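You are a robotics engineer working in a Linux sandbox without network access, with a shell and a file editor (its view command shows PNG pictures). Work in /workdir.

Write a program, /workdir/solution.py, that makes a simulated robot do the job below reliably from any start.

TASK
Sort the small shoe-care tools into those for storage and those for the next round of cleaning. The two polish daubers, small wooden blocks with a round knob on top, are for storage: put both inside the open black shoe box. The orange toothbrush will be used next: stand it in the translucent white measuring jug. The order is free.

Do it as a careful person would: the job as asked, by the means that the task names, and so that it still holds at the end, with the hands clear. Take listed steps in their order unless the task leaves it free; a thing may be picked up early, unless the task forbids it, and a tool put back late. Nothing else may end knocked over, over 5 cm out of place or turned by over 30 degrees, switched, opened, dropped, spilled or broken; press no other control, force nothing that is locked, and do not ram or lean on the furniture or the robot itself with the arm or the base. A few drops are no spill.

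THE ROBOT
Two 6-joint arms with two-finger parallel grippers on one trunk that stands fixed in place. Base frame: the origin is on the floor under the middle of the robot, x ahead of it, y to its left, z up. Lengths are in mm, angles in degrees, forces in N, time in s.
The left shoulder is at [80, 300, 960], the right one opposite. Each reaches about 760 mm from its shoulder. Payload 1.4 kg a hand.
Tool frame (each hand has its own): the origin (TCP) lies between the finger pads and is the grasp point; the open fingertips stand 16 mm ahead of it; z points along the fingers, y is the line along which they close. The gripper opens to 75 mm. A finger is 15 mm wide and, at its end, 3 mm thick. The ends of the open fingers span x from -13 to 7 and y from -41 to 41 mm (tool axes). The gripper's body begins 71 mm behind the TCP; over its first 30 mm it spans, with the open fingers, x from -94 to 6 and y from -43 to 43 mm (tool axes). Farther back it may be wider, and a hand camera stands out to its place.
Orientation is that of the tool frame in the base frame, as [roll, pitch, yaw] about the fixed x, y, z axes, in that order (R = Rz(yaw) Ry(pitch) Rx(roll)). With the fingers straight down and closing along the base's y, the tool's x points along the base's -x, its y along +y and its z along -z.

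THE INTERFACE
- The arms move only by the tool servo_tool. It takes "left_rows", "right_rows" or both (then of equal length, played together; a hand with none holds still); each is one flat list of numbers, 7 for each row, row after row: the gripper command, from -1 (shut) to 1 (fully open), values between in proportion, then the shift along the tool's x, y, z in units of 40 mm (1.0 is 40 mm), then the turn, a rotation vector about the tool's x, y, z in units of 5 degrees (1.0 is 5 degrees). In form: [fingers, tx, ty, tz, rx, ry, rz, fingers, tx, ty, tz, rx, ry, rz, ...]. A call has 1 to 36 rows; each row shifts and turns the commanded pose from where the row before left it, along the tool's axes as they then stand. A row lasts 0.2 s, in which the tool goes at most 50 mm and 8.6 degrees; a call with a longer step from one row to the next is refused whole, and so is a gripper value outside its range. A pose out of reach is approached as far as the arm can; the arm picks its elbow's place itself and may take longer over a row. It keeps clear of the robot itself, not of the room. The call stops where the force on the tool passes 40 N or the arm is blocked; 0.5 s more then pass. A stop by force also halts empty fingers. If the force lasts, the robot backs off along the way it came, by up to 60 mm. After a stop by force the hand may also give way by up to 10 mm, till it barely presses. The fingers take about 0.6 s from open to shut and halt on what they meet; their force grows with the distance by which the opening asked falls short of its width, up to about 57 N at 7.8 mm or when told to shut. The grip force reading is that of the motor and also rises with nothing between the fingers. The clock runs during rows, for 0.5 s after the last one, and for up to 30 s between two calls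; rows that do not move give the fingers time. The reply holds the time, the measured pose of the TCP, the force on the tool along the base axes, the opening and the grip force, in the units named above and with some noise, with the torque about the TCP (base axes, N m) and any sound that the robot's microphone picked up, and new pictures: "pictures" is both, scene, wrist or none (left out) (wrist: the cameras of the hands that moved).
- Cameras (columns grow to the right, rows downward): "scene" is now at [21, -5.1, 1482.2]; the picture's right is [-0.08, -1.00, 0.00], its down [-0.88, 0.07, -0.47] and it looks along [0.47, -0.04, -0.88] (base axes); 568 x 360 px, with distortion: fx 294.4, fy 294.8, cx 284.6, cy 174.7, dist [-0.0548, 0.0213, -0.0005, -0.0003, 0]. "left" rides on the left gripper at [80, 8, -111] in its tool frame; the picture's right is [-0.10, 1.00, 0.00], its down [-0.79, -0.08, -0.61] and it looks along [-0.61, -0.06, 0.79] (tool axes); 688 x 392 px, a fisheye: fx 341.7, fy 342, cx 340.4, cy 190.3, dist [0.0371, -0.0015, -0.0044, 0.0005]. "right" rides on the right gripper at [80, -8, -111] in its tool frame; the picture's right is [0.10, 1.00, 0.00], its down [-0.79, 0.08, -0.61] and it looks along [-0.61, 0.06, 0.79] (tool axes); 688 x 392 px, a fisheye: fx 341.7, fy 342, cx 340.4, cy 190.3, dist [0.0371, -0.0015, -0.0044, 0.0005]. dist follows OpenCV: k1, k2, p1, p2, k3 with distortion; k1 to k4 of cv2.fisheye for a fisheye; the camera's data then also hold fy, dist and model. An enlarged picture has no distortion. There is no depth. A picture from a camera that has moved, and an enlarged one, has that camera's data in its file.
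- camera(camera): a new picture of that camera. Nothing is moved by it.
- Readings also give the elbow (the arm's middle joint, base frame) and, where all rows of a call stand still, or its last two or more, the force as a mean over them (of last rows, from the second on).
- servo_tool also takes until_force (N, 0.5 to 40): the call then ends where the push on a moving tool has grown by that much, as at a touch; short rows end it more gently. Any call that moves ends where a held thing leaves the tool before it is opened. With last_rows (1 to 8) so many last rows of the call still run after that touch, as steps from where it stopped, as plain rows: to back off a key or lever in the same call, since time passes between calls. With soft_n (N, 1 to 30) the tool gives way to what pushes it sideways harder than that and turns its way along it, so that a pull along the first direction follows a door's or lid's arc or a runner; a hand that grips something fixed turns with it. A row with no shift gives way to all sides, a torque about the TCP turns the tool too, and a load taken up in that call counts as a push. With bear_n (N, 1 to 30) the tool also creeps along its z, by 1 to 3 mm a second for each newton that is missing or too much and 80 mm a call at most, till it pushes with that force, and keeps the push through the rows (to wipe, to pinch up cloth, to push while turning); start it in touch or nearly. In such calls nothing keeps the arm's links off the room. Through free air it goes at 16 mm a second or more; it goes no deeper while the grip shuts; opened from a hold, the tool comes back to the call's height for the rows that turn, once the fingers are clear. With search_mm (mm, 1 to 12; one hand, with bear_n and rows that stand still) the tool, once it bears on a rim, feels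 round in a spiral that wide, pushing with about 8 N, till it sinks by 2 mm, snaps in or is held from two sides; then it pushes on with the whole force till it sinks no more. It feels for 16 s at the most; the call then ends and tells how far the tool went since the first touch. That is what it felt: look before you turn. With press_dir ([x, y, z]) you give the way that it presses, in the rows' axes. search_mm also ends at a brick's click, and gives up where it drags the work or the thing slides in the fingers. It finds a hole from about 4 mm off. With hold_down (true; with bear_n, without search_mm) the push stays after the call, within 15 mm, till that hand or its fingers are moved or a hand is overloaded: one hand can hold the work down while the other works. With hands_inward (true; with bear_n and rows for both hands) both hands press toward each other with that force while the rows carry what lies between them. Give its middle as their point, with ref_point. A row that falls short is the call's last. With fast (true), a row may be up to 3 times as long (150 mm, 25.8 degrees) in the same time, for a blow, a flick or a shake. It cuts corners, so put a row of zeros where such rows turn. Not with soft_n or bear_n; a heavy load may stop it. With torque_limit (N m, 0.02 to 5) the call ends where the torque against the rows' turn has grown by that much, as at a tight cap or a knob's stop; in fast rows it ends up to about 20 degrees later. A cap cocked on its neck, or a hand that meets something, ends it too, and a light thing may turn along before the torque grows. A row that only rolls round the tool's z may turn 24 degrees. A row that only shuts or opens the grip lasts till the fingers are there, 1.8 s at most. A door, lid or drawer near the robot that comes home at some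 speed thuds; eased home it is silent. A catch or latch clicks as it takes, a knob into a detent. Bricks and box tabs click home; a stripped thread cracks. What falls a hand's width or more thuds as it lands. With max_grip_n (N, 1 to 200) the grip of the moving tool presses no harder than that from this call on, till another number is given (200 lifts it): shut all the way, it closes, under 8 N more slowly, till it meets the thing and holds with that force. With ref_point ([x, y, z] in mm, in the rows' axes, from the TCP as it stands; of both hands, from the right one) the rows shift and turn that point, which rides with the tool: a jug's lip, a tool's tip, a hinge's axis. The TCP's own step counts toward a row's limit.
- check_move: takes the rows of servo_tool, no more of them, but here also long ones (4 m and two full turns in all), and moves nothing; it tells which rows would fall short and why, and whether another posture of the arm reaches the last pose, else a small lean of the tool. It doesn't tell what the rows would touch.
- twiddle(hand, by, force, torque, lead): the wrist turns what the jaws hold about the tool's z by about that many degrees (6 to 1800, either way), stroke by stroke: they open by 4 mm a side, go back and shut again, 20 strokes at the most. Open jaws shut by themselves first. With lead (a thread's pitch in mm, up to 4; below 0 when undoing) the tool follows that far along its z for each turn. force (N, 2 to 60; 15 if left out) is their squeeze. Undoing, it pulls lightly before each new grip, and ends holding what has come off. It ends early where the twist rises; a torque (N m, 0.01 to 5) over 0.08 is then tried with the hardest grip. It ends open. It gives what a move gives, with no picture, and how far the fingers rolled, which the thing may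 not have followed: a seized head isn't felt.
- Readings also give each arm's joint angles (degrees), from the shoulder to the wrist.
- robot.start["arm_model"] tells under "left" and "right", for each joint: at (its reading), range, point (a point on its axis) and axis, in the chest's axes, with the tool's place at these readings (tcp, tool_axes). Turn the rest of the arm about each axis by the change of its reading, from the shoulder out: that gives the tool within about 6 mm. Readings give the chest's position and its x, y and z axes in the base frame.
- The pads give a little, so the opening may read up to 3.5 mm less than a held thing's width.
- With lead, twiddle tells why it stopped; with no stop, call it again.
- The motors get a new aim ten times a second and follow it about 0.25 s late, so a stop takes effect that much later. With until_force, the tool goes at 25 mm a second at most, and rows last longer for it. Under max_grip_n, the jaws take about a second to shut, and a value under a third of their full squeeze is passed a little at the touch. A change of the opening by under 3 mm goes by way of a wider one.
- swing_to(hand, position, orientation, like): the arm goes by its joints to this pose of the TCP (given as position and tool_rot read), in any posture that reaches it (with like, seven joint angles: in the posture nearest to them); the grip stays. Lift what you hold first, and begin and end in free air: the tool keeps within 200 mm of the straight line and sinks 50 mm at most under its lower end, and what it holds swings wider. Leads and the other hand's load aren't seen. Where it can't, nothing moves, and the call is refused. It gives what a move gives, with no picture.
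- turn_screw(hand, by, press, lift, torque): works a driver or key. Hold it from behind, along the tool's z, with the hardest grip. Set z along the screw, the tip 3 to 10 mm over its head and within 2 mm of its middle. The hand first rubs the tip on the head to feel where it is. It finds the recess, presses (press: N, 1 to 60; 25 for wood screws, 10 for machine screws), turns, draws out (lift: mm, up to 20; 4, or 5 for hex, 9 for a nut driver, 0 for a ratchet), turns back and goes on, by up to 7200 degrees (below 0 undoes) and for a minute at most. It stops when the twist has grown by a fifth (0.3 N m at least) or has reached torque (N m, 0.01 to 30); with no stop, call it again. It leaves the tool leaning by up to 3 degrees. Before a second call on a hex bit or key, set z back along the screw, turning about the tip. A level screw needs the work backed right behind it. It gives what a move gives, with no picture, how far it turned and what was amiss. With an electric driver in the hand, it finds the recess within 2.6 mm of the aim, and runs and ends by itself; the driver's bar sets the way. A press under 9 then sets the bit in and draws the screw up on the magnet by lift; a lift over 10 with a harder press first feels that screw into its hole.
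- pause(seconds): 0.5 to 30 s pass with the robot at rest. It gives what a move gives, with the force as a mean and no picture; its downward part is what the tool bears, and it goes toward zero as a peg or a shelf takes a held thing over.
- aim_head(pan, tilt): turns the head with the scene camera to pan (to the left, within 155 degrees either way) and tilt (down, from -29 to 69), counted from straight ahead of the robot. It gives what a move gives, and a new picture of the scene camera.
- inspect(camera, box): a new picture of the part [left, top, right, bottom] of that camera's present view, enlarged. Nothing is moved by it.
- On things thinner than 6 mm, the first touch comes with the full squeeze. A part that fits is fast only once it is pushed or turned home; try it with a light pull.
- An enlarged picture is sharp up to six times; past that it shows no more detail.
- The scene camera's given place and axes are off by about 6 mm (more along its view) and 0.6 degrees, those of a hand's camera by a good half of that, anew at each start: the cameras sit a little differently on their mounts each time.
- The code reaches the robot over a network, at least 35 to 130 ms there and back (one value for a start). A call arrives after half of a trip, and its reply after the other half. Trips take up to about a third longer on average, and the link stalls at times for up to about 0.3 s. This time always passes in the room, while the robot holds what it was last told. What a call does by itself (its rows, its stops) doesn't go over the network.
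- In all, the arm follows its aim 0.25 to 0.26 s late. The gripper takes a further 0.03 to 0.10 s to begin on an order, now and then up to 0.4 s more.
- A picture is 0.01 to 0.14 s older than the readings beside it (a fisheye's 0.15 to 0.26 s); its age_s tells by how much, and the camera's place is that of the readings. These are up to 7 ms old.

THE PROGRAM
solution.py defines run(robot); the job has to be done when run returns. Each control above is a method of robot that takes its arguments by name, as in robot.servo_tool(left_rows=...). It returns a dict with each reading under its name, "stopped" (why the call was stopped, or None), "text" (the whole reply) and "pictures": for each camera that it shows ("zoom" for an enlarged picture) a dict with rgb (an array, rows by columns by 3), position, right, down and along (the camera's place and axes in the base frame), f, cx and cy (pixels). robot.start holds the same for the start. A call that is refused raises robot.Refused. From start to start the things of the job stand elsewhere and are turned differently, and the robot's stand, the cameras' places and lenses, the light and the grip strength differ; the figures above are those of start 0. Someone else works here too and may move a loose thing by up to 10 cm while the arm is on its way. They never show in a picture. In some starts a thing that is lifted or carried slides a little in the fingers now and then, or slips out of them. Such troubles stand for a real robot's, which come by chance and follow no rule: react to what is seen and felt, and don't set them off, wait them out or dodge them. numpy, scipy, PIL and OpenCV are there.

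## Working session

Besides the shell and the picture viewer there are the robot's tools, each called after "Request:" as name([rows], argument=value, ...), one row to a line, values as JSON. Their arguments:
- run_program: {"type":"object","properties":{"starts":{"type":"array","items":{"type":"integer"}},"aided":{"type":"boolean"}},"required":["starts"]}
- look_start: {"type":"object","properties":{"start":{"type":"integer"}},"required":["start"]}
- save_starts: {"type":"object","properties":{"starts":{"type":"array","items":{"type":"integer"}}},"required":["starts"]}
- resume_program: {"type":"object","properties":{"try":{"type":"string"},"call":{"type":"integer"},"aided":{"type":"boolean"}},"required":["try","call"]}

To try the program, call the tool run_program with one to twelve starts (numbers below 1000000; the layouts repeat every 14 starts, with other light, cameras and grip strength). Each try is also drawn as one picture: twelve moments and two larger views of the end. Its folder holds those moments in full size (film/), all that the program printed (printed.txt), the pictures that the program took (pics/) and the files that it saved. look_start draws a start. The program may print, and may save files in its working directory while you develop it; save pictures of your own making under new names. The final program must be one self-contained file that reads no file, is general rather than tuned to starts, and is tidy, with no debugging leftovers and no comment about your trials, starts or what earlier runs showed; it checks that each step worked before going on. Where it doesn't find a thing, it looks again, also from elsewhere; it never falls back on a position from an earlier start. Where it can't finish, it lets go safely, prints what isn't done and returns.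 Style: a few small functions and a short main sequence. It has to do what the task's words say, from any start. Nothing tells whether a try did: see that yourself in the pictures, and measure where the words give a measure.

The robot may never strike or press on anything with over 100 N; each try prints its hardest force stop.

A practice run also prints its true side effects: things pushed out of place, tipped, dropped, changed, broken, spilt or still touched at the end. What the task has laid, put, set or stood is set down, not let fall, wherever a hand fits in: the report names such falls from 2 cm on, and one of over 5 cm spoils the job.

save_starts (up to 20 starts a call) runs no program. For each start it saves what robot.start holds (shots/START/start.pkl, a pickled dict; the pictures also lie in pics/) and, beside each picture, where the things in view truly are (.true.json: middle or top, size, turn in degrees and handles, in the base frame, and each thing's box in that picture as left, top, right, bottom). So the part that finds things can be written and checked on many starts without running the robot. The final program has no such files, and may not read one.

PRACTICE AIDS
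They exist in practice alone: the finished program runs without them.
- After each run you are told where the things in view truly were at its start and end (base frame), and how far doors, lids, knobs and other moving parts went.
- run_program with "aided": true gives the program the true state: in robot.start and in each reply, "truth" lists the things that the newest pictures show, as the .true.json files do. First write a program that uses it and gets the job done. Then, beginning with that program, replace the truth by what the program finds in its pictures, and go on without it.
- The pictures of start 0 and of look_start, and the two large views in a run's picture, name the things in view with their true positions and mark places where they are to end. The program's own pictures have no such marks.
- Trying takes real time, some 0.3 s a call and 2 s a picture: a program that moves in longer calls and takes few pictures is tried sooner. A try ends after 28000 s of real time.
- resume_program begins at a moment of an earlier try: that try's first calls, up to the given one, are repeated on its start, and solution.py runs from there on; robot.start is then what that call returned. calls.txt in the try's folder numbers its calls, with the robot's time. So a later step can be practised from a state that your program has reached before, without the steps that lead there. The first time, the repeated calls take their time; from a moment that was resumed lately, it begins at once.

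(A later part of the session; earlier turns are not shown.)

```bash
cd /workdir && cat > dev/t24.py <<'E'
import glob,re,sys
for f in sorted(glob.glob('runs/0*/trace.txt')):
    if int(f.split('/')[1][:3])<int(sys.argv[1]): continue
    parts=open(f).read().split('\n M ')
    for i in range(1,len(parts)):
        mv=parts[i]
        if 'too' in mv[:8] and 'take False gap 0.0' in mv and 'lift' not in mv and 'STOP' not in mv:
            g=lambda t:re.findall(r'survey.*?(too\S+ \S+)',t)[-1:]
            z=re.findall(r'bear .* at (\[.*?\]) gap (\S+)',mv)
            print(f.split('/')[1],mv.split('\n')[0],g(parts[i-1]),'->',g(mv),re.findall(r'sight (.*)',mv),z)
E
python3 dev/t24.py 9; grep -n "camera" runs/032_start1038/calls.txt runs/032_start1042/calls.txt | cut -d: -f1,3 | tr '\n' ';'
```

```text
013_start118 r too -> [550, -120] Q20 tilt 8 aslant 0.0 ['too[560, -96]/-19:0.94'] -> ['too[635, -86]/-18:0.94'] ['[1, 9, -6] 1.13'] [('[517, -70, 767]', '36.0')]
014_start136 r too -> jug Q25 tilt 24 aslant 0.0 ['too[522, -185]/110:0.95'] -> ['too[524, -239]/109:0.95'] ['[-1, -52, -4] 0.95', '[1, -2, 4] 0.96'] [('[515, -188, 783]', '36.3')]
015_start143 l too -> [435, 127] Q20 tilt 16 aslant 0.28 ['too[512, 79]/-56:0.93'] -> ['too[519, 83]/-60:0.94'] ['[-14, 2, -3] 1.01', '[0, 0, 0] 1.01'] [('[491, 87, 766]', '36.1')]
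025_start182 r too -> [591, -171] Q10 tilt 22 aslant -0.28 ['too[529, -185]/27:0.93'] -> ['too[533, -184]/23:0.93'] ['[-3, -4, -4] 0.94'] [('[564, -166, 772]', '35.9'), ('[564, -164, 768]', '15.9')]
032_start1038 r too -> jug Q15 tilt 44 aslant 0.0 ['too[593, -101]/161:0.98'] -> ['too[655, -126]/151:0.94'] ['[-1, 0, -9] 1.05'] [('[544, -83, 764]', '35.7'), ('[546, -82, 764]', '15.7')]
032_start1042 r too -> [423, 87] Q16 tilt 14 aslant 0.14 ['too[554, -96]/-19:0.89'] -> ['too[523, -136]/-21:0.89'] ['[-2, -11, 0] 0.99'] [('[547, -103, 769]', '36.0'), ('[544, -106, 768]', '16.1')]
runs/032_start1038/calls.txt:12 22.4 s camera;runs/032_start1038/calls.txt:15 25.3 s camera;runs/032_start1038/calls.txt:43 73.2 s camera;runs/032_start1038/calls.txt:64 113.7 s camera;runs/032_start1038/calls.txt:89 159.2 s camera;runs/032_start1038/calls.txt:101 181.8 s camera;runs/032_start1042/calls.txt:13 25.1 s camera;runs/032_start1042/calls.txt:15 27.1 s camera;runs/032_start1042/calls.txt:38 76.2 s camera;runs/032_start1042/calls.txt:63 123.8 s camera;runs/032_start1042/calls.txt:73 144.5 s camera;runs/032_start1042/calls.txt:90 186.9 s camera;runs/032_start1042/calls.txt:101 209.1 s camera;runs/032_start1042/calls.txt:120 247.8 s camera;runs/032_start1042/calls.txt:144 293.5 s camera;runs/032_start1042/calls.txt:146 295.6 s camera;
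```

```bash
cd /workdir && wc -l src/* solution.py && cat dev/mk.sh && cat src/1_geom.py src/2_*.py
```

```text
   148 src/1_geom.py
   172 src/2_things.py
   236 src/3_see.py
   283 src/4_plan.py
    86 src/5_hand.py
   247 src/6_main.py
  1235 solution.py
  2407 total
#!/bin/bash
# usage: mk.sh [extra files]
cd /workdir
python3 - "$@" <<'PY'
import sys, glob
parts = [open(f).read().strip("\n") for f in sorted(glob.glob("src/[1-6]_*.py")) + sys.argv[1:]]
open("solution.py", "w").write("\n\n\n".join(parts) + "\n")
PY
python3 -m py_compile solution.py && wc -l solution.py
"""Put both polish daubers in the shoe box and stand the toothbrush in the measuring jug.

The head camera finds the things by fitting their outlines, a planner picks a hand and a grip
that reach and stay clear, and the hand's own camera corrects the last centimetres.
Poses are 4x4 matrices in the base frame (mm, degrees); most functions take stacks of them.
"""
import copy
import itertools
from dataclasses import dataclass, field, replace
from functools import partial

import cv2
import numpy as np
from scipy.spatial.transform import Rotation

TABLE = 750.0
X, Y, Z = np.eye(3)
SIDES = {"left": 1, "right": -1}


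# ---------------------------------------------------------------- geometry

def shift(x=0.0, y=0.0, z=0.0):
    offset = np.stack(np.broadcast_arrays(x, y, z), axis=-1)
    pose = np.tile(np.eye(4), offset.shape[:-1] + (1, 1))
    pose[..., :3, 3] = offset
    return pose


def turn(axis, degrees):
    vector = np.asarray(degrees, float)[..., None] * axis
    pose = np.tile(np.eye(4), vector.shape[:-1] + (1, 1))
    matrices = Rotation.from_rotvec(vector.reshape(-1, 3), degrees=True).as_matrix()
    pose[..., :3, :3] = matrices.reshape(vector.shape + (3,))
    return pose


def combos(*factors):
    """All products that take one pose from each stack."""
    poses = np.eye(4)[None]
    for factor in factors:
        poses = (poses[:, None] @ factor.reshape(1, -1, 4, 4)).reshape(-1, 4, 4)
    return poses


def place(pose, points):
    return points @ np.swapaxes(pose[..., :3, :3], -1, -2) + pose[..., None, :3, 3]


def origin(pose):
    return pose[..., :3, 3]


def norm(vectors):
    return np.linalg.norm(vectors, axis=-1)


def angle_of(pose):
    cosine = (np.trace(pose[..., :3, :3], axis1=-2, axis2=-1) - 1) / 2
    return np.degrees(np.arccos(np.clip(cosine, -1, 1)))


DOWN = turn(Y, 180)


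# ---------------------------------------------------------------- the arms

UPPER_ARM, FOREARM, WRIST = 264.0, (245.0, 60.0), 74.0
TCP_FROM_WRIST = (44.0, 0.0, 166.3)
EMPTY_GAP, FULL_GAP = 0.8, 75.0
HAND_CAMERA = np.array([[80.0, 0.0, -111.0]])
JOINT_LOW = np.array([-145, -88, 2, -88, -88, -118])
JOINT_HIGH = np.array([145, 118, 175, 88, 88, 118])


def arm_foot(hand):
    return np.array([60.0, 300.0 * SIDES[hand], 960.0])


def arm_frames(hand, joints):
    """Frames at the elbow, the two wrist joints and the tool."""
    pan, shoulder, elbow, pitch, yaw, roll = np.moveaxis(joints, -1, 0)
    first = shift(*arm_foot(hand)) @ turn(Z, pan) @ shift(20) @ turn(Y, shoulder) @ shift(z=UPPER_ARM)
    second = first @ turn(Y, elbow - 90) @ shift(FOREARM[0], 0, FOREARM[1])
    third = second @ turn(Y, pitch) @ shift(WRIST)
    return first, second, third, third @ turn(Z, yaw) @ turn(Y, 90) @ turn(Z, roll) @ shift(*TCP_FROM_WRIST)


def solve_arm(hand, tool):
    """Joint angles for a tool pose, and about how many mm of reach are to spare there."""
    wrist = origin(tool) - tool[..., :3, :3] @ TCP_FROM_WRIST - arm_foot(hand)
    pan = np.arctan2(wrist[..., 1], wrist[..., 0])
    axes = (turn(Z, -np.degrees(pan)) @ tool)[..., :3, :3]
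    dip = np.arctan2(-axes[..., 2, 2], axes[..., 0, 2])
    yaw = np.arcsin(np.clip(axes[..., 1, 2], -1, 1))
    roll = np.arctan2(axes[..., 1, 0], axes[..., 1, 1])
    out = norm(wrist[..., :2]) - 20 - WRIST * np.cos(dip)
    up = wrist[..., 2] + WRIST * np.sin(dip)
    a, b, c = UPPER_ARM, np.hypot(*FOREARM), np.hypot(out, up)
    shoulder = np.arctan2(out, up) - np.arccos(np.clip((a * a + c * c - b * b) / (2 * a * c), -1, 1))
    elbow = np.arccos(np.clip((c * c - a * a - b * b) / (2 * a * b), -1, 1)) + np.arctan2(*FOREARM[::-1])
    joints = np.degrees(np.stack([pan, shoulder, elbow, dip + np.pi / 2 - shoulder - elbow, yaw, roll], -1))
    slack = np.minimum(joints - JOINT_LOW, JOINT_HIGH - joints).min(-1)
    return joints, np.minimum(a + b - c, 2.5 * slack)


def within_reach(hand, tool, pivot, spare=12.0):
    """The tool pose, leant outward about a point by as little as brings it within reach."""
    away = (origin(tool) - arm_foot(hand)) * [1, 1, 0]
    axis = np.cross(away / norm(away)[..., None], Z)
    centre = shift(*np.moveaxis(pivot, -1, 0))
    relative = shift(*np.moveaxis(-pivot, -1, 0)) @ tool
    options = np.array([centre @ turn(axis, lean) @ relative for lean in range(0, 19, 3)])
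    best = np.minimum(solve_arm(hand, options)[1], spare).argmax(0)
    return np.take_along_axis(options, best[None, ..., None, None], 0)[0]


def joint_path(hand, tools, steps):
    """Tool poses along the way that goes by the joints through the given ones."""
    joints = solve_arm(hand, np.array(tools))[0]
    legs = [np.linspace(a, b, steps, endpoint=False) for a, b in zip(joints, joints[1:])]
    return arm_frames(hand, np.concatenate(legs + [joints[-1:]]))[-1]


FINGERTIP_BALLS = np.array([(0, 1, 10, 7), (-5, 2, -4, 10)])
FINGER_BALLS = np.array([(-3, 4, -22, 10), (-22, 4, -24, 10), (-6, 10, -40, 12), (-42, 8, -40, 12),
                         (-8, 16, -57, 15), (-35, 16, -57, 15), (-60, 16, -57, 14), (-84, 16, -59, 12)])
BODY_BALLS = np.array([(-14, 26, -82, 19), (-14, -26, -82, 19), (-74, 26, -82, 19), (-74, -26, -82, 19),
                       (-44, 0, -105, 36), (-44, 0, -140, 32), (5, 0, -123, 9), (30, 0, -123, 9),
                       (55, 0, -123, 9), (88, 6, -122, 17), (88, -6, -122, 17)])


def hand_balls(gap):
    """Balls (x, y, z, radius) that fill the hand in the tool frame; the fingertips' come first."""
    finger = np.vstack([FINGERTIP_BALLS, FINGER_BALLS]) + [0, gap / 2, 0, 0]
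    return np.vstack([np.stack([finger, finger * [1, -1, 1, 1]], 1).reshape(-1, 4), BODY_BALLS])


def arm_balls(hand, tool, gap):
    """Centres (base frame) and radii of the balls that fill the hand, the wrist and the forearm."""
    balls = hand_balls(gap)
    elbow, pitch, yaw, _ = arm_frames(hand, solve_arm(hand, tool)[0])
    links = [origin(yaw), origin(yaw @ shift(z=55))]
    links += [origin(pitch) + part * (origin(elbow) - origin(pitch)) for part in (0, .25, .5, .75, 1)]
    centres = np.concatenate([place(tool, balls[:, :3]), np.stack(links, -2)], -2)
    return centres, np.concatenate([balls[:, 3], [42, 46, 50, 48, 52, 55, 55]])


# ---------------------------------------------------------------- the things

@dataclass(eq=False)
class Kind:
    """A thing's shape in its own frame, whose origin lies on the table."""
    name: str
    parts: list                    # (colours, corners) of convex pieces
    halo: float                    # how far around its outline a picture is compared
    step: float                    # it is looked for in turns of this size ...
    period: float                  # ... up to the turn after which it looks the same
    balls: np.ndarray = None       # (x, y, z, radius) that fill it
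    grips: np.ndarray = None       # tool poses that hold it
    costs: np.ndarray = None       # how much less each grip is liked, in mm of clearance
    homing: np.ndarray = None      # the grips with which it may fit into the box or the jug
    sides: tuple = (0,)            # each grip also works turned by these angles about the origin
    rolls: tuple = (np.eye(4),)    # the ways in which it may lie for the same grips
    gaps: tuple = (FULL_GAP,) * 2  # the least and the most opening to come with
    width: tuple = ()              # the least and the most opening at which it is held well
    flat: bool = False             # whether it is gripped right at the table
    middle: np.ndarray = None      # of its extent, unless given

    def __post_init__(self):
        if self.middle is None:
            corners = np.vstack([corners for _, corners in self.parts])
            self.middle = (corners.min(0) + corners.max(0)) / 2


@dataclass(eq=False)
class Thing:
    kind: Kind
    pose: np.ndarray
    score: float = 0.0        # how well it fits the picture that it was found in
    aside: np.ndarray = None  # the shift by which it is drawn clear before it is lifted


@dataclass
class Scene:
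    missed: list                                # tool poses at which a step has failed
    box: Thing = None
    jug: Thing = None
    loose: list = field(default_factory=list)   # daubers and toothbrush on the table
    in_box: list = field(default_factory=list)
    in_jug: list = field(default_factory=list)
    edge: float = None                          # x of the table's near edge
    clutter: np.ndarray = None                  # map of the distance to whatever else is on the table

    @property
    def tools(self):
        return self.loose + self.in_box + self.in_jug

    @property
    def standing(self):
        """All that is known to be on the table itself."""
        return [thing for thing in (self.box, self.jug) if thing] + self.loose


CIRCLE = np.exp(2j * np.pi * np.arange(20) / 20)


def lathe(*profile):
    """A solid turned about z, from (radius, z) pairs."""
    return np.array([(r * c.real, r * c.imag, z) for r, z in profile for c in CIRCLE])


def rod(*profile):
    """A solid lying along x, from (x, half width, half height) triples."""
    return np.array([(x, w * c.real, 4 + h * c.imag) for x, w, h in profile for c in CIRCLE[::2]])


def slab(length, width, low, high, bevel=0.0, x=0.0):
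    return np.array([(x + i * (length / 2 - a), j * (width / 2 - b), z) for i in (-1, 1) for j in (-1, 1)
                     for a, b in ((bevel, 0), (0, bevel)) for z in (low, high)])


def tilt_of(grips):
    return np.degrees(np.arccos(np.clip(-grips[:, 2, 2], -1, 1)))


BOX_INSIDE, BOX_HEIGHT, BOX_FLOOR = np.array([305.0, 185.0]), 116.0, 3.0
JUG_RADII, JUG_HEIGHT, JUG_FLOOR = (50.0, 60.0), 145.0, 4.0
CLUTTER_HEIGHT = 60.0
MAP_CORNER, MAP_CELL, MAP_SHAPE = np.array([320.0, -480.0]), 4.0, (130, 220)

BOX = Kind("shoe box", [("black", slab(311, 191, 0, BOX_HEIGHT)),
                        ("tan", slab(*BOX_INSIDE, BOX_HEIGHT, BOX_HEIGHT))], halo=14, step=15, period=180)
JUG = Kind("measuring jug",
           [("white", lathe((JUG_RADII[0], 0), (JUG_RADII[1], JUG_HEIGHT))),
            ("white", np.vstack([lathe((50, 100), (JUG_RADII[1], JUG_HEIGHT)), (-72, 0, JUG_HEIGHT)])),
            ("white", slab(36, 20, 122, 138, x=74)), ("white", slab(10, 20, 32, 130, 3, x=94))],
           halo=10, step=30, period=360,
           balls=np.array([(74, 0, 128, 16)] + [(92, 0, z, 14) for z in (40, 62, 84, 106, 126)]))

DAUBER_PARTS = [("black", slab(40, 28, 0, 16.5, 4)),
                ("tan", np.vstack([slab(46, 34, 19, 26, 5), slab(41, 29, 16.5, 29.5, 4)])),
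                ("tan brown", lathe((8, 29), (7.5, 51))),
                ("tan brown", lathe((7.5, 51), (13, 66), (11.5, 77), (2, 80)))]
DAUBER_BALLS = np.array([(9, 0, 16, 19), (-9, 0, 16, 19), (0, 0, 44, 9), (0, 0, 68, 13)])


def standing_dauber():
    """It is taken by the knob, from any side."""
    grips = combos(shift(z=69), turn(Y, -np.arange(0, 73, 3)), DOWN, shift(10, 0, 4))
    return Kind("dauber", DAUBER_PARTS, halo=7, step=45, period=180, balls=DAUBER_BALLS, grips=grips,
                costs=tilt_of(grips) / 15, homing=np.ones(len(grips), bool), sides=tuple(range(0, 360, 6)),
                gaps=(50, 70), width=(21.4, 30))


def lying_dauber(spin, slope):
    """It lies on one of its sides with the knob over the origin, and is taken by that."""
    laid = shift(z=13) @ turn(Y, 90 + slope) @ turn(Z, spin) @ shift(z=-67)
    parts = [(colours, place(laid, corners)) for colours, corners in DAUBER_PARTS]
    balls = np.c_[place(laid, DAUBER_BALLS[:, :3]), DAUBER_BALLS[:, 3]]
    grips = combos(shift(z=11), turn(X, [0, -10, 10, -20, 20]), turn(Y, -np.arange(-24, 61, 4)), DOWN, shift(3, 0, -9))
    sides = tuple(end + side for end in (0, 180) for side in range(-50, 51, 10))
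    return Kind("dauber", parts, halo=7, step=30, period=360, balls=balls, grips=grips,
                costs=tilt_of(grips) / 15 + 15 * np.abs(grips[:, 2, 1]), homing=np.ones(len(grips), bool),
                sides=sides, gaps=(48, 56), width=(9, 50), flat=True)


def toothbrush():
    """The origin is the end of the handle. It is held best near its middle; but only held by the neck,
    with the fingers slanting toward the handle, does it reach the jug's floor from above the rim."""
    parts = [("white", rod((0, 3, 2), (5, 6.5, 4), (25, 7, 4))),
             ("white", rod((96, 5, 3.5), (150, 3, 2.5))),
             ("white", np.vstack([rod((150, 3, 2.5)), slab(30, 12, 1, 6, 3, x=175)])),
             ("white", slab(25, 10, 6, 15, 2, x=176)),
             ("orange", rod((25, 7, 4), (55, 7.8, 4), (96, 5, 3.5)))]
    balls = np.array([(x, 0, 5, 8) for x in (6, 30, 55, 80, 105, 130, 155, 182)])
    grips = combos(shift([20, 50, 85, 112, 140, 174], 0, 9), turn(Z, [0, 180]), turn(X, [0, -8, 8, -16, 16]),
                   turn(Y, -np.arange(-28, 53, 4)), DOWN, shift(z=-9))
    along, aslant = origin(grips @ shift(z=9))[:, 0].round(), np.abs(grips[:, 2, 1])
    homing = (along == 140) & (grips[:, 0, 2] < -.15) & (aslant < .2)
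    leaning = tilt_of(grips) / 30 + np.where(along > 100, 180 * aslant ** 2, 25 * aslant)
    rolls = tuple(shift(z=[4, 7, 7]) @ turn(X, [0, 90, -90]) @ shift(z=-4))
    return Kind("toothbrush", parts, halo=6, step=10, period=360, balls=balls, grips=grips,
                costs=leaning + ((along - 70) / 32) ** 2, homing=homing, rolls=rolls,
                gaps=(36, 36), width=(EMPTY_GAP, 20), flat=True)


DAUBERS = [standing_dauber(), lying_dauber(90, 5), lying_dauber(0, 14)]
TOOTHBRUSH = toothbrush()


def middle(thing):
    return origin(thing.pose) + thing.pose[:3, :3] @ thing.kind.middle


def balls_of(thing):
    return np.c_[place(thing.pose, thing.kind.balls[:, :3]), thing.kind.balls[:, 3]]


def inside(thing, points):
    """Points of the base frame in the thing's own frame."""
    return (points - origin(thing.pose)) @ thing.pose[:3, :3]


def past_box_wall(box, points):
    """How far outside the box's walls the points are, seen from above (negative inside)."""
    excess = np.abs(inside(box, points)[..., :2]) - BOX_INSIDE / 2
    return norm(np.maximum(excess, 0)) + np.minimum(excess.max(-1), 0)


def past_jug_wall(jug, points):
    local = inside(jug, points)
    return norm(local[..., :2]) - np.interp(local[..., 2], (0, JUG_HEIGHT), JUG_RADII)


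def past_clutter(scene, points):
    cells = np.clip((points[..., :2] - MAP_CORNER) / MAP_CELL + .5, 0, np.subtract(MAP_SHAPE, 1)).astype(int)
    return scene.clutter[cells[..., 0], cells[..., 1]]
```

```bash
cd /workdir && cat src/3_*.py src/4_*.py
```

```text
# ---------------------------------------------------------------- seeing

SEEN = 0.55  # the least score of a fit that counts
FLAT = np.array([X, Y])
TABLE_TINT = np.float32([.09, 0, -.11])  # its red, green and blue against white, as logarithms


def ramp(values, low, high):
    return np.clip((values - low) / (high - low), 0, 1)


def crop(image, corner, size):
    matrix = np.array([[1, 0, -corner[0]], [0, 1, -corner[1]]], float)
    return cv2.warpAffine(image, matrix, tuple(map(int, size)), flags=cv2.INTER_NEAREST)


def fill(image, pixels, value):
    cv2.fillConvexPoly(image, cv2.convexHull((pixels * 8 + .5).astype(np.int32)), value, shift=3)


def edges_of(image):
    """An image's edges as vectors of length up to 1 at twice their angle, so that either side may be the brighter."""
    down, right = np.gradient(np.atleast_3d(cv2.GaussianBlur(image, (0, 0), 1.5)), axis=(0, 1))
    strength = (right ** 2 + down ** 2).sum(-1, keepdims=True) + .04 ** 2
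    return np.stack([(right ** 2 - down ** 2).sum(-1), (2 * right * down).sum(-1)], -1) / strength


class View:
    """A picture with its camera, and maps (0 to 1) of what is open to view and of where each colour is.
    Colours are reckoned against that of the table, as it looks between the things near a centre."""

    def __init__(self, picture, centre, radius, things=()):
        self.camera, self.eye = picture, np.array(picture["position"], float)
        self.axes = np.array([picture[axis] for axis in ("right", "down", "along")], float)
        logs = np.log(np.asarray(picture["rgb"], np.float32) + 5)
        self.open = np.ones(logs.shape[:2], np.float32)
        spots = lathe(*[(min(radius, 150) * part ** .5, TABLE) for part in np.linspace(.1, 1, 12)]) + centre * (X + Y)
        table = self.sample(logs, spots)[self.sample(1 - self.mask(things, 8), spots) > 0]
        table = table if len(table) > 20 else logs.reshape(-1, 3)
        self.logs = logs - np.percentile(table, 40, axis=0).astype(np.float32)
        self.edges = edges_of(logs)
        red, green, blue = np.moveaxis(self.logs, -1, 0)
        self.colours = {"tan": ramp(red - blue, .11, .23) * ramp(red, -.1, .15),
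                        "brown": ramp(red - blue, .41, .51),
                        "orange": ramp(red - green, .28, .38),
                        "white": ramp(self.logs.min(-1), .17, .45) * ramp(np.ptp(self.logs + TABLE_TINT, -1), .41, .28)}

    def sample(self, image, points):
        """What an image of the picture's size holds at the points; 0 beyond its border."""
        pixels = self.project(points).astype(np.float32)
        values = cv2.remap(image, pixels.reshape(-1, pixels.shape[-2], 2), None, cv2.INTER_NEAREST)
        return values.reshape(points.shape[:-1] + image.shape[2:])

    def project(self, points):
        camera, local = self.camera, (points - self.eye) @ self.axes.T
        aside = norm(local[..., :2]) + 1e-9
        if camera.get("model") == "fisheye":
            angle = np.minimum(np.arctan2(aside, local[..., 2]), 1.5)
            radius = angle * np.polyval([*camera["dist"][::-1], 1], angle ** 2)
        else:
            radius = aside / np.maximum(local[..., 2], aside / 3)
        focal = camera["f"], camera.get("fy", camera["f"])
        return local[..., :2] * (radius / aside)[..., None] * focal + (camera["cx"], camera["cy"])

    def pixel_size(self, point):
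        return norm(point - self.eye) / self.camera["f"]

    def colours_of(self, thing):
        return [colour for colour in self.colours if any(colour in colours for colours, _ in thing.kind.parts)]

    def outlines(self, thing):
        """The colours and the corner pixels of the thing's parts, the farthest first."""
        parts = [(colours, place(thing.pose, corners)) for colours, corners in thing.kind.parts]
        parts.sort(key=lambda part: -norm(part[1].mean(0) - self.eye))
        return [(colours, self.project(corners)) for colours, corners in parts]

    def mask(self, things, margin=0.0):
        """The pixels that the things cover, widened by a margin in mm."""
        mask = np.zeros_like(self.open)
        for thing in things:
            own = np.zeros_like(mask)
            for _, pixels in self.outlines(thing):
                fill(own, pixels, 1)
            width = 2 * round(margin / self.pixel_size(middle(thing))) + 1
            mask = np.maximum(mask, cv2.dilate(own, np.ones((width, width), np.uint8)))
        return mask

    def pass_over(self, things):
        self.open *= 1 - self.mask(things, 3)

    def narrowed(self, colour, rim=None):
        """The view of one colour alone and, with a rim, only of what shows within it."""
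        view = copy.copy(self)
        view.colours = {colour: self.colours[colour]}
        if rim is not None:
            view.open = np.zeros_like(self.open)
            fill(view.open, self.project(rim), 1)
        return view


def draw(outlines, size, shade):
    image = np.zeros(size[::-1], np.float32)
    for colours, pixels in outlines:
        fill(image, pixels, shade(colours))
    return image


def colour_match(view, colours, outlines, size, blur, window):
    """For each shift of the outlines in the window, how well each colour fills them and ends at them."""
    seen, agreement, ideal = window(view.open), 0, 0
    for colour in colours:
        mask = draw(outlines, size, lambda own: float(colour in own))
        stencil = cv2.GaussianBlur(mask, (0, 0), blur / 4) - cv2.GaussianBlur(mask, (0, 0), blur)
        agreement += cv2.matchTemplate(window(view.colours[colour]) * seen, stencil, cv2.TM_CCORR)
        ideal += stencil * mask
    return agreement / (.7 * cv2.matchTemplate(seen, ideal, cv2.TM_CCORR) + .3 * ideal.sum() + 1e-6)


def edge_match(view, outlines, size, window):
    """The like for the picture's edges, which also show against a background of the thing's colour."""
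    shades = sorted({colours for colours, _ in outlines}, key=len)
    stencil = edges_of(draw(outlines, size, lambda own: 1 + shades.index(own) / 3))
    return cv2.matchTemplate(window(view.edges), stencil, cv2.TM_CCORR) / (.75 * (stencil ** 2).sum() + 1e-6)


def slide(view, thing, reach, plane=FLAT, doubt=0.0, by_edges=False):
    """Shift the thing in a plane, by up to reach, to where its outline fits the picture best.
    The score is about 1 for a perfect fit, less by doubt at the end of the reach."""
    centre, outlines = middle(thing), view.outlines(thing)
    scale = (view.project(centre + plane) - view.project(centre)).T
    margin = np.ceil(reach * norm(scale)).astype(int)
    blur = thing.kind.halo * norm(scale).max()
    pixels = np.clip(np.vstack([pixels for _, pixels in outlines]), -margin, view.open.shape[::-1] + margin)
    corner = np.floor(pixels.min(0) - 2.5 * blur)
    size = (pixels.max(0) + 2.5 * blur - corner).astype(int) + 2
    outlines = [(colours, pixels - corner) for colours, pixels in outlines]
    window = partial(crop, corner=corner - margin, size=size + 2 * margin)
    score = colour_match(view, view.colours_of(thing), outlines, size, blur, window)
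    if by_edges:
        score = (score + edge_match(view, outlines, size, window)) / 2
    offsets = (np.stack(np.indices(score.shape)[::-1], -1) - margin) @ np.linalg.inv(scale).T
    far = (offsets ** 2).sum(-1) / reach ** 2
    score = np.where(far <= 1, score - doubt * far, -1)
    best = np.unravel_index(score.argmax(), score.shape)
    return Thing(thing.kind, shift(*(offsets[best] @ plane)) @ thing.pose, score[best])


def surest(things):
    return max(things, key=lambda thing: thing.score - .04 * (thing.kind in DAUBERS[1:]))


def turned(thing, angles):
    """Copies of the thing, turned about the upright through its middle."""
    about = shift(*middle(thing))
    return [Thing(thing.kind, about @ turn(Z, angle) @ np.linalg.inv(about) @ thing.pose) for angle in angles]


def refine(view, thing, reach=14.0):
    """The best fit near the thing's pose, trusted only as far as all of its colours show."""
    for part in (.6, .3, .15, .07):
        angles = part * thing.kind.step * np.array([0, -1, 1])
        thing = surest(slide(view, guess, reach, by_edges=thing.kind is BOX) for guess in turned(thing, angles))
        reach = max(reach / 2, 6)
    weakest = min(slide(view.narrowed(colour), thing, 4).score for colour in view.colours_of(thing))
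    return replace(thing, score=min(thing.score, weakest + .3))


def guesses(kind, spots):
    """The thing on the table with its middle over each spot, turned every way."""
    things = [Thing(kind, shift(*spot[:2] - kind.middle[:2], TABLE)) for spot in spots]
    return [guess for thing in things for guess in turned(thing, np.arange(0, kind.period, kind.step))]


def search(view, kinds, spots, reach):
    """The best fit of one of the kinds within reach of one of the spots."""
    rough = [slide(view, thing, reach) for kind in kinds for thing in guesses(kind, spots)]
    rough.sort(key=lambda thing: -thing.score)
    return surest(refine(view, thing) for thing in rough[:4])


def sight(view, thing, grip):
    """How far from its expected place the hand's camera sees the spot to be gripped, and the score.
    A fit far from there has to be clearly better."""
    expected, fits = origin(thing.pose @ grip), []

    def worth(fit):
        return fit.score - min(norm(middle(fit) - expected) / 65, .4) ** 2

    for roll in thing.kind.rolls:
        parts = [(colours, place(roll, corners)) for colours, corners in thing.kind.parts]
        kind = replace(thing.kind, parts=parts, middle=origin(grip))
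        best = Thing(kind, thing.pose)
        for reach, depths, angle in ((70, (-75, -50, -25, -10, 10, 30, 60), 5), (10, (-8, 8), kind.step / 4),
                                     (5, (-4, 4), kind.step / 8)):
            ray = (middle(best) - view.eye) / norm(middle(best) - view.eye)
            across = np.linalg.svd(ray[None])[2][1:]
            options = [slide(view, Thing(kind, shift(*(depth * ray)) @ guess.pose), reach, across, reach / 200, True)
                       for guess in turned(best, (0, -angle, angle)) for depth in (0, *depths)]
            best = max(options, key=worth)
        fits.append(best)
    best = max(fits, key=worth)
    return middle(best) - expected, best.score


def daubers_in(view, box, most):
    """They are told from the cardboard by their browner knobs."""
    view = view.narrowed("brown", place(box.pose, slab(*BOX_INSIDE - 12, BOX_HEIGHT, BOX_HEIGHT)))
    spots, found = origin(box.pose @ shift([-100, 0, 100])), []
    for _ in range(most):
        for kind in DAUBERS[:2]:
            dauber = search(view, [kind], spots, 95)
            if dauber.score > SEEN and past_box_wall(box, middle(dauber)) < 0:
                found.append(dauber)
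                view.pass_over([dauber])
                break
    return found


def toothbrush_in(view, jug):
    view = view.narrowed("brown", place(jug.pose, lathe((JUG_RADII[1] - 4, JUG_HEIGHT))))
    area = (view.colours["brown"] * view.open).sum() * view.pixel_size(middle(jug)) ** 2
    return [Thing(TOOTHBRUSH, jug.pose @ turn(Y, -90))] if area > 30 else []


def map_table(view, scene):
    """Find the near edge, where the bright floor ends, and whatever else is bright on the table."""
    cells = np.concatenate([np.stack(np.indices(MAP_SHAPE), -1) * MAP_CELL + MAP_CORNER,
                            np.full(MAP_SHAPE + (1,), TABLE)], -1)
    clear = 1 - view.mask(scene.standing, 7)
    bright = (view.logs[..., 0] > .45) * np.maximum(view.colours["white"], view.colours["tan"]) * clear
    central = cells[:, np.abs(cells[0, :, 1]) < 250]
    floor = view.sample(bright, central).sum(1) > .25 * view.sample(clear, central).sum(1) + 2
    scene.edge = cells[floor & (cells[:, 0, 0] < 560), 0, 0].max(initial=MAP_CORNER[0]) + 14
    taken = (view.sample(bright, cells + CLUTTER_HEIGHT / 2.5 * Z) > .5) & (cells[..., 0] > scene.edge + 10)
    taken = cv2.morphologyEx(taken.astype(np.uint8), cv2.MORPH_OPEN, np.ones((3, 3), np.uint8))
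    scene.clutter = np.minimum(cv2.distanceTransform(1 - taken, cv2.DIST_L2, 5), 100) * MAP_CELL
# ---------------------------------------------------------------- planning

AMPLE, ENOUGH, LEAST = 28.0, 14.0, -6.0  # clearances
STANDOFF = 55.0                          # the hand waits this far back from a grip
LIFT = np.array([0, 0, 145.0])
CARTON_CORNER = (645.0, 320.0)           # a tall carton stands beyond and left of this
PARKED = {hand: shift(370, 380 * side, 1120) @ turn(Z, 14 * side) @ turn(Y, -45) @ DOWN for hand, side in SIDES.items()}


@dataclass
class Move:
    """One hand takes a thing to a goal pose, coming down along the entry vector."""
    quality: float
    hand: str
    thing: Thing
    grip: np.ndarray
    goal: np.ndarray
    entry: np.ndarray
    home: Thing = None   # the box or the jug; None for another place on the table


def room_around(scene, thing, centres):
    """Distance of points from all that stands on the table, but for the thing itself."""
    height = centres[..., 2] - TABLE
    box = np.hypot(past_box_wall(scene.box, centres), np.maximum(height - BOX_HEIGHT, 0))
    jug = np.hypot(past_jug_wall(scene.jug, centres), np.maximum(height - JUG_HEIGHT, 0))
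    clutter = np.hypot(past_clutter(scene, centres), np.maximum(height - CLUTTER_HEIGHT, 0))
    carton = (CARTON_CORNER - centres[..., :2]).max(-1) + 15
    others = [other for other in scene.tools + [scene.jug] if other is not thing]
    balls = np.vstack([balls_of(other) for other in others])
    flat = centres.reshape(-1, 3)
    squares = (flat ** 2).sum(1)[:, None] - 2 * flat @ balls[:, :3].T + (balls[:, :3] ** 2).sum(1)
    rest = (np.sqrt(np.maximum(squares, 0)) - balls[:, 3]).min(1).reshape(height.shape)
    return np.minimum.reduce([box - 2, jug - 2, clutter, carton, rest])


def brink(scene, points):
    """By how much the foremost of the points is too near the table's edge."""
    return np.maximum(scene.edge + 70 - points[..., 0].min(-1), 0)


def clearance(scene, thing, hand, tools, grip=None):
    """The arm's least clearance at each tool pose; with a grip, the thing is in the hand."""
    centres, radii = arm_balls(hand, tools, thing.kind.gaps[0])
    above_table = (centres[..., 2] - TABLE - radii)[..., 8:]
    room = np.minimum((room_around(scene, thing, centres) - radii).min(-1), above_table.min(-1) + 4)
    if grip is not None:
        load = place(tools @ np.linalg.inv(grip), thing.kind.balls[:, :3])
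        room = np.minimum(room, (room_around(scene, thing, load) - thing.kind.balls[:, 3]).min(-1) + 16)
    return room


def ease(scene, thing, hand, tools, grip=None):
    """Clearance or spare reach, whichever is shorter."""
    return np.minimum(clearance(scene, thing, hand, tools, grip), solve_arm(hand, tools)[1] + 12)


def roomy_gap(scene, thing, hand, tool):
    """An opening as much wider than the least one as there is room for."""
    least, most = thing.kind.gaps
    return np.clip(least + 2 * (clearance(scene, thing, hand, tool[None])[0] - ENOUGH), least, most)


def way_up(hand, tools, pivot, entry, parts=(.15, .4, .7, 1)):
    """Tool poses that rise along the entry vector, leaning outward where the reach asks for it."""
    steps = [part * entry + 0 * pivot for part in parts]
    return [within_reach(hand, shift(*np.moveaxis(step, -1, 0)) @ tools, pivot + step) for step in steps]


def lift_way(hand, poses, grip, entry=LIFT):
    """From where the thing rests up into free air."""
    return [poses @ grip] + way_up(hand, poses @ grip, origin(poses), entry)


def reach_way(hand, poses, grip, entry=LIFT):
    """From the grip back along the fingers and up into free air."""
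    back = poses @ grip @ shift(z=-STANDOFF)
    return [poses @ grip, back] + way_up(hand, back, origin(back), entry * [0, 0, .75], (.35, .7, 1))


def way_out(scene, thing, move=None):
    """The shift that takes the thing just off the table and, if need be, out from under the jug's handle
    or away from a wall; and, as far as the move's hand has room for it, in from the table's edge."""
    pulls = origin(combos(shift(z=[12, 26]), turn(Z, np.arange(0, 360, 30)), shift(np.arange(0, 81, 20))))[:, None]
    balls = balls_of(thing)
    paths = (pulls * (np.linspace(0, 1, 5)[:, None] * (X + Y) + Z), pulls + np.arange(15, 150, 15)[:, None] * Z)
    drawn, lifted = [(room_around(scene, thing, balls[:, :3] + path[:, :, None]) - balls[:, 3]).min((1, 2))
                     for path in paths]
    worth = np.minimum(np.minimum(drawn + 12, lifted), 18)
    if move:
        worth = np.minimum(worth, rate(scene, thing, move.hand, shift(*pulls[:, 0].T) @ thing.pose, move.grip) + 4)
        worth -= brink(scene, balls[:, :3] + pulls) / 7
    return shift(*pulls[(worth - norm(pulls[:, 0, :2]) / 20 + pulls[:, 0, 2] / 5).argmax(), 0])


def way_across(scene, thing, hand, start, end, grip=None):
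    """Tool poses through free air, bent as little as clears what is between and keeps a load over the table."""
    level = joint_path(hand, [start, end], 12)[1:-1]
    arch = np.sin(np.linspace(0, np.pi, 13)[1:-1]) ** .5
    ways = []
    for ahead, rise in itertools.product((0, -25, -50, 25, 50), (0, 20, 40, 70, 100, 140)):
        bent = shift(ahead * arch, 0, rise * arch) @ level
        way = within_reach(hand, bent, origin(bent))
        worth = min(clearance(scene, thing, hand, way, grip).min(), 45) + 5 * min(solve_arm(hand, way)[1].min(), 0)
        if grip is not None:
            worth -= brink(scene, place(way @ np.linalg.inv(grip), thing.kind.balls[:, :3])).mean() / 2
        ways.append((worth - abs(ahead) / 5 - rise / 8, [*way, end]))
    return max(ways, key=lambda rated: rated[0])[1]


def sight_room(scene, thing, poses, grips):
    """How far the line from the waiting hand's camera to the thing passes from all else."""
    eyes = place(poses @ grips @ shift(z=-STANDOFF), HAND_CAMERA)
    marks = place(poses, thing.kind.middle[None]) / 2 + origin(poses @ grips)[:, None] / 2
    return room_around(scene, thing, eyes + np.linspace(.1, .85, 12)[:, None] * (marks - eyes)).min(-1)


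def rate(scene, thing, hand, poses, grips, entries=LIFT, aside=None):
    """The least ease in putting the thing down at each pose with the grip or, given the shift
    that draws it aside, in taking it from there."""
    poses, grips = np.broadcast_arrays(poses, grips)
    entries = np.broadcast_to(entries, (len(poses), 3))
    quality = np.where(solve_arm(hand, poses @ grips)[1] > 3, AMPLE, -np.inf)
    live = np.flatnonzero(quality > 0)
    if len(live):
        quality[live] = np.minimum(AMPLE, ease(scene, thing, hand, poses[live] @ grips[live]))
    for way, starts in [(lift_way, poses)] if aside is None else [(lift_way, aside @ poses), (reach_way, poses)]:
        live = np.flatnonzero(quality > LEAST)
        if len(live):
            for tools in way(hand, starts[live], grips[live], entries[live]):
                here = ease(scene, thing, hand, tools, grips[live] if way is lift_way else None)
                quality[live] = np.minimum(quality[live], here)
    if aside is not None and len(live):
        quality[live] = np.minimum(quality[live], np.maximum(sight_room(scene, thing, poses[live], grips[live]), 5))
    for missed in scene.missed:
        apart = np.linalg.inv(missed) @ poses @ grips
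        quality -= 6 * np.exp(-(norm(origin(apart)) / 30) ** 2 - (angle_of(apart) / 30) ** 2)
    return quality


def places_in_box(box):
    """Poses on the box's floor with their entry vectors and costs; the middle is liked best."""
    spots = combos(shift(np.arange(-100, 101, 25)), shift(y=np.arange(-40, 41, 20), z=BOX_FLOOR))
    poses = combos(box.pose, spots, turn(Z, np.arange(0, 360, 15)))
    return poses, np.tile(LIFT, (len(poses), 1)), norm(origin(poses) - origin(box.pose)) / 40


def places_in_jug(jug):
    """Poses that lean across the jug, head up; the handle's end enters through the middle."""
    poses = combos(jug.pose, turn(Z, np.arange(0, 360, 15)), shift(-30, 0, JUG_FLOOR + 2),
                   turn(Y, np.array([26, 19, 12]) - 90), turn(X, np.arange(0, 360, 20)), shift(z=-4))
    entries = (origin(jug.pose) - origin(poses)) * [1, 1, 0] + (JUG_HEIGHT + 25) * Z
    return poses, entries, (np.degrees(np.arcsin(poses[:, 2, 0])) - 64) / 3


def places_on_table(scene, thing):
    """Poses with room all around the thing and its middle well on the table."""
    kind, centres = thing.kind, thing.kind.balls[:, :3]
    grid = combos(shift(np.arange(scene.edge + 45, 621, 20)), shift(y=np.arange(-220, 161, 20), z=TABLE))
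    poses = combos(grid, turn(Z, np.arange(0, 360, 10 if kind is TOOTHBRUSH else 60)), shift(-centres[:, 0].mean()))
    points = place(poses, centres)
    outside = (past_box_wall(scene.box, points) > 0) & (past_jug_wall(scene.jug, points) > 0)
    roomy = room_around(scene, thing, points) - kind.balls[:, 3] > (12 if kind is TOOTHBRUSH else 30)
    return poses[(outside & roomy & (points[..., 0] > scene.edge - 25)).all(-1)]


def from_all_sides(kind, numbers):
    """The grips with these numbers from each side where the open fingers get past the thing, and their numbers."""
    grips, numbers = combos(turn(Z, kind.sides), kind.grips[numbers]), np.tile(numbers, len(kind.sides))
    fingers = hand_balls(kind.gaps[0])
    centres = place(grips[:, None] @ shift(z=np.linspace(-STANDOFF, 0, 6)), fingers[:, :3])
    room = norm(centres[..., None, :] - kind.balls[:, :3]) - fingers[:, 3:] - kind.balls[:, 3]
    passing = room.min((1, 2, 3)) > 3
    return grips[passing], numbers[passing]


def home_of(scene, thing):
    """Where the thing belongs, and the hand that is nearer to there."""
    home = scene.jug if thing.kind is TOOTHBRUSH else scene.box
    return home, min(SIDES, key=lambda hand: norm(origin(home.pose) - arm_foot(hand)))


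def way_home(scene, thing, grip):
    """The best place in the box or the jug for the thing, held by this grip."""
    home, hand = home_of(scene, thing)
    poses, entries, costs = places_in_jug(home) if home.kind is JUG else places_in_box(home)
    quality = rate(scene, thing, hand, poses, grip, entries) - costs
    best = quality.argmax()
    return Move(quality[best], hand, thing, grip, poses[best], entries[best], home)


def rate_at_home(scene, thing):
    """For each of the thing's grips, how well it can be set down where it belongs."""
    return np.array([way_home(scene, thing, grip).quality if homing else -np.inf
                     for grip, homing in zip(thing.kind.grips, thing.kind.homing)])


def plan_direct(scene, thing, at_home):
    """The best move that takes the thing straight home."""
    grips, numbers = from_all_sides(thing.kind, np.flatnonzero(thing.kind.homing))
    hand = home_of(scene, thing)[1]
    taking = rate(scene, thing, hand, thing.pose, grips, aside=thing.aside) - thing.kind.costs[numbers]
    quality = np.minimum(taking, at_home[numbers])
    best = (quality + .05 * (taking + at_home[numbers])).argmax()
    return replace(way_home(scene, thing, grips[best]), quality=quality[best])


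def spread(values, count, margin):
    """The numbers of the best value and of others, spread evenly over those that come near it."""
    order = np.argsort(-values)[:(values > max(values.max() - margin, LEAST)).sum()]
    return order[np.unique(np.linspace(0, len(order) - 1, min(count, len(order))).astype(int))]


def effort(kind, poses, goals):
    """A measure of how far a thing has to be shifted and turned."""
    turning = angle_of(np.linalg.inv(poses) @ goals) / 90 if kind is not DAUBERS[0] else 0
    middle = shift(kind.balls[:, 0].mean())
    return norm(origin(goals @ middle) - origin(poses @ middle)) / 150 + turning


def prospects(scene, thing, poses, at_home):
    """How well the thing could be taken home from each pose, if need be by way of another."""
    kind, hand = thing.kind, home_of(scene, thing)[1]
    grips, numbers = from_all_sides(kind, spread(at_home, 15 if kind is TOOTHBRUSH else 5, 14))
    worth = np.full(len(poses), -np.inf)
    for i in range(0, len(grips), 1 if len(grips) < 20 else 17):
        taking = rate(scene, thing, hand, poses, grips[i], aside=np.eye(4)) - kind.costs[numbers[i]]
        worth = np.maximum(worth, np.minimum(taking, at_home[numbers[i]]))
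    worth -= np.maximum(scene.edge + 40 - place(poses, kind.balls[:, :3])[..., 0].min(-1), 0) / 8
    good = spread(worth, 40, 8)
    onward = worth[good] - 6 - 6 * effort(kind, poses[:, None], poses[good])
    return np.maximum(worth, onward.max(1, initial=-np.inf))


def plan_detours(scene, thing, at_home):
    """Moves to places on the table from which the thing is easier to take home than now."""
    kind = thing.kind
    poses = np.concatenate([thing.pose[None], places_on_table(scene, thing)])
    worth = prospects(scene, thing, poses, at_home)
    better = np.flatnonzero(worth > max(worth[0] + 3, LEAST))
    if not len(better):
        return []
    better = better[spread(worth[better], 250, 20)]
    poses, worth = poses[better], worth[better]
    grips, numbers = from_all_sides(kind, np.arange(len(kind.grips)))
    moves = []
    for hand in SIDES:
        taking = rate(scene, thing, hand, thing.pose, grips, aside=thing.aside) - kind.costs[numbers]
        for i in spread(taking, 24, 10):
            putting = np.minimum(worth, rate(scene, thing, hand, poses, grips[i]) - kind.costs[numbers[i]])
            quality = np.minimum(putting, taking[i]) + .1 * (putting + taking[i] - 2 * ENOUGH)
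            quality -= effort(kind, thing.pose, poses) / 2 + 2
            moves.append(Move(quality.max(), hand, thing, grips[i], poses[quality.argmax()], LIFT))
    return moves


def plan_move(scene):
    """The next move: straight home where that leaves enough room, the farthest dauber first;
    else the best of those and of the moves to a better place on the table."""
    things = sorted(scene.loose, key=lambda thing: (thing.kind is TOOTHBRUSH, -thing.pose[0, 3]))
    at_home, moves = {}, []
    for thing in things:
        thing.aside, at_home[thing] = way_out(scene, thing), rate_at_home(scene, thing)
        moves.append(plan_direct(scene, thing, at_home[thing]))
        if moves[-1].quality >= ENOUGH:
            return moves[-1]
    for thing in things:
        moves += plan_detours(scene, thing, at_home[thing])
    return max((move for move in moves if move.quality > LEAST), key=lambda move: move.quality, default=None)


def plan_lookout(scene, spot):
    """The hand and the tool pose whose camera looks down on the spot most steeply, well clear of all."""
    tools = combos(shift(*spot), turn(Z, np.arange(-90, 91, 15)), turn(Y, -np.arange(0, 51, 5)), DOWN,
                   turn(Z, np.arange(-90, 91, 30)), shift(z=[-210, -250]))
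    rays = place(tools, HAND_CAMERA)[:, 0] - spot
    options = []
    for hand in SIDES:
        steep = np.where(ease(scene, scene.box, hand, tools) > AMPLE, rays[:, 2] / norm(rays), 0)
        steep -= np.abs(solve_arm(hand, tools)[0][:, [0, 4, 5]]).sum(1) / 3000
        options.append((steep.max(), hand, tools[steep.argmax()]))
    steepness, hand, tool = max(options, key=lambda option: option[0])
    return (hand, tool) if steepness > 0 else None
```

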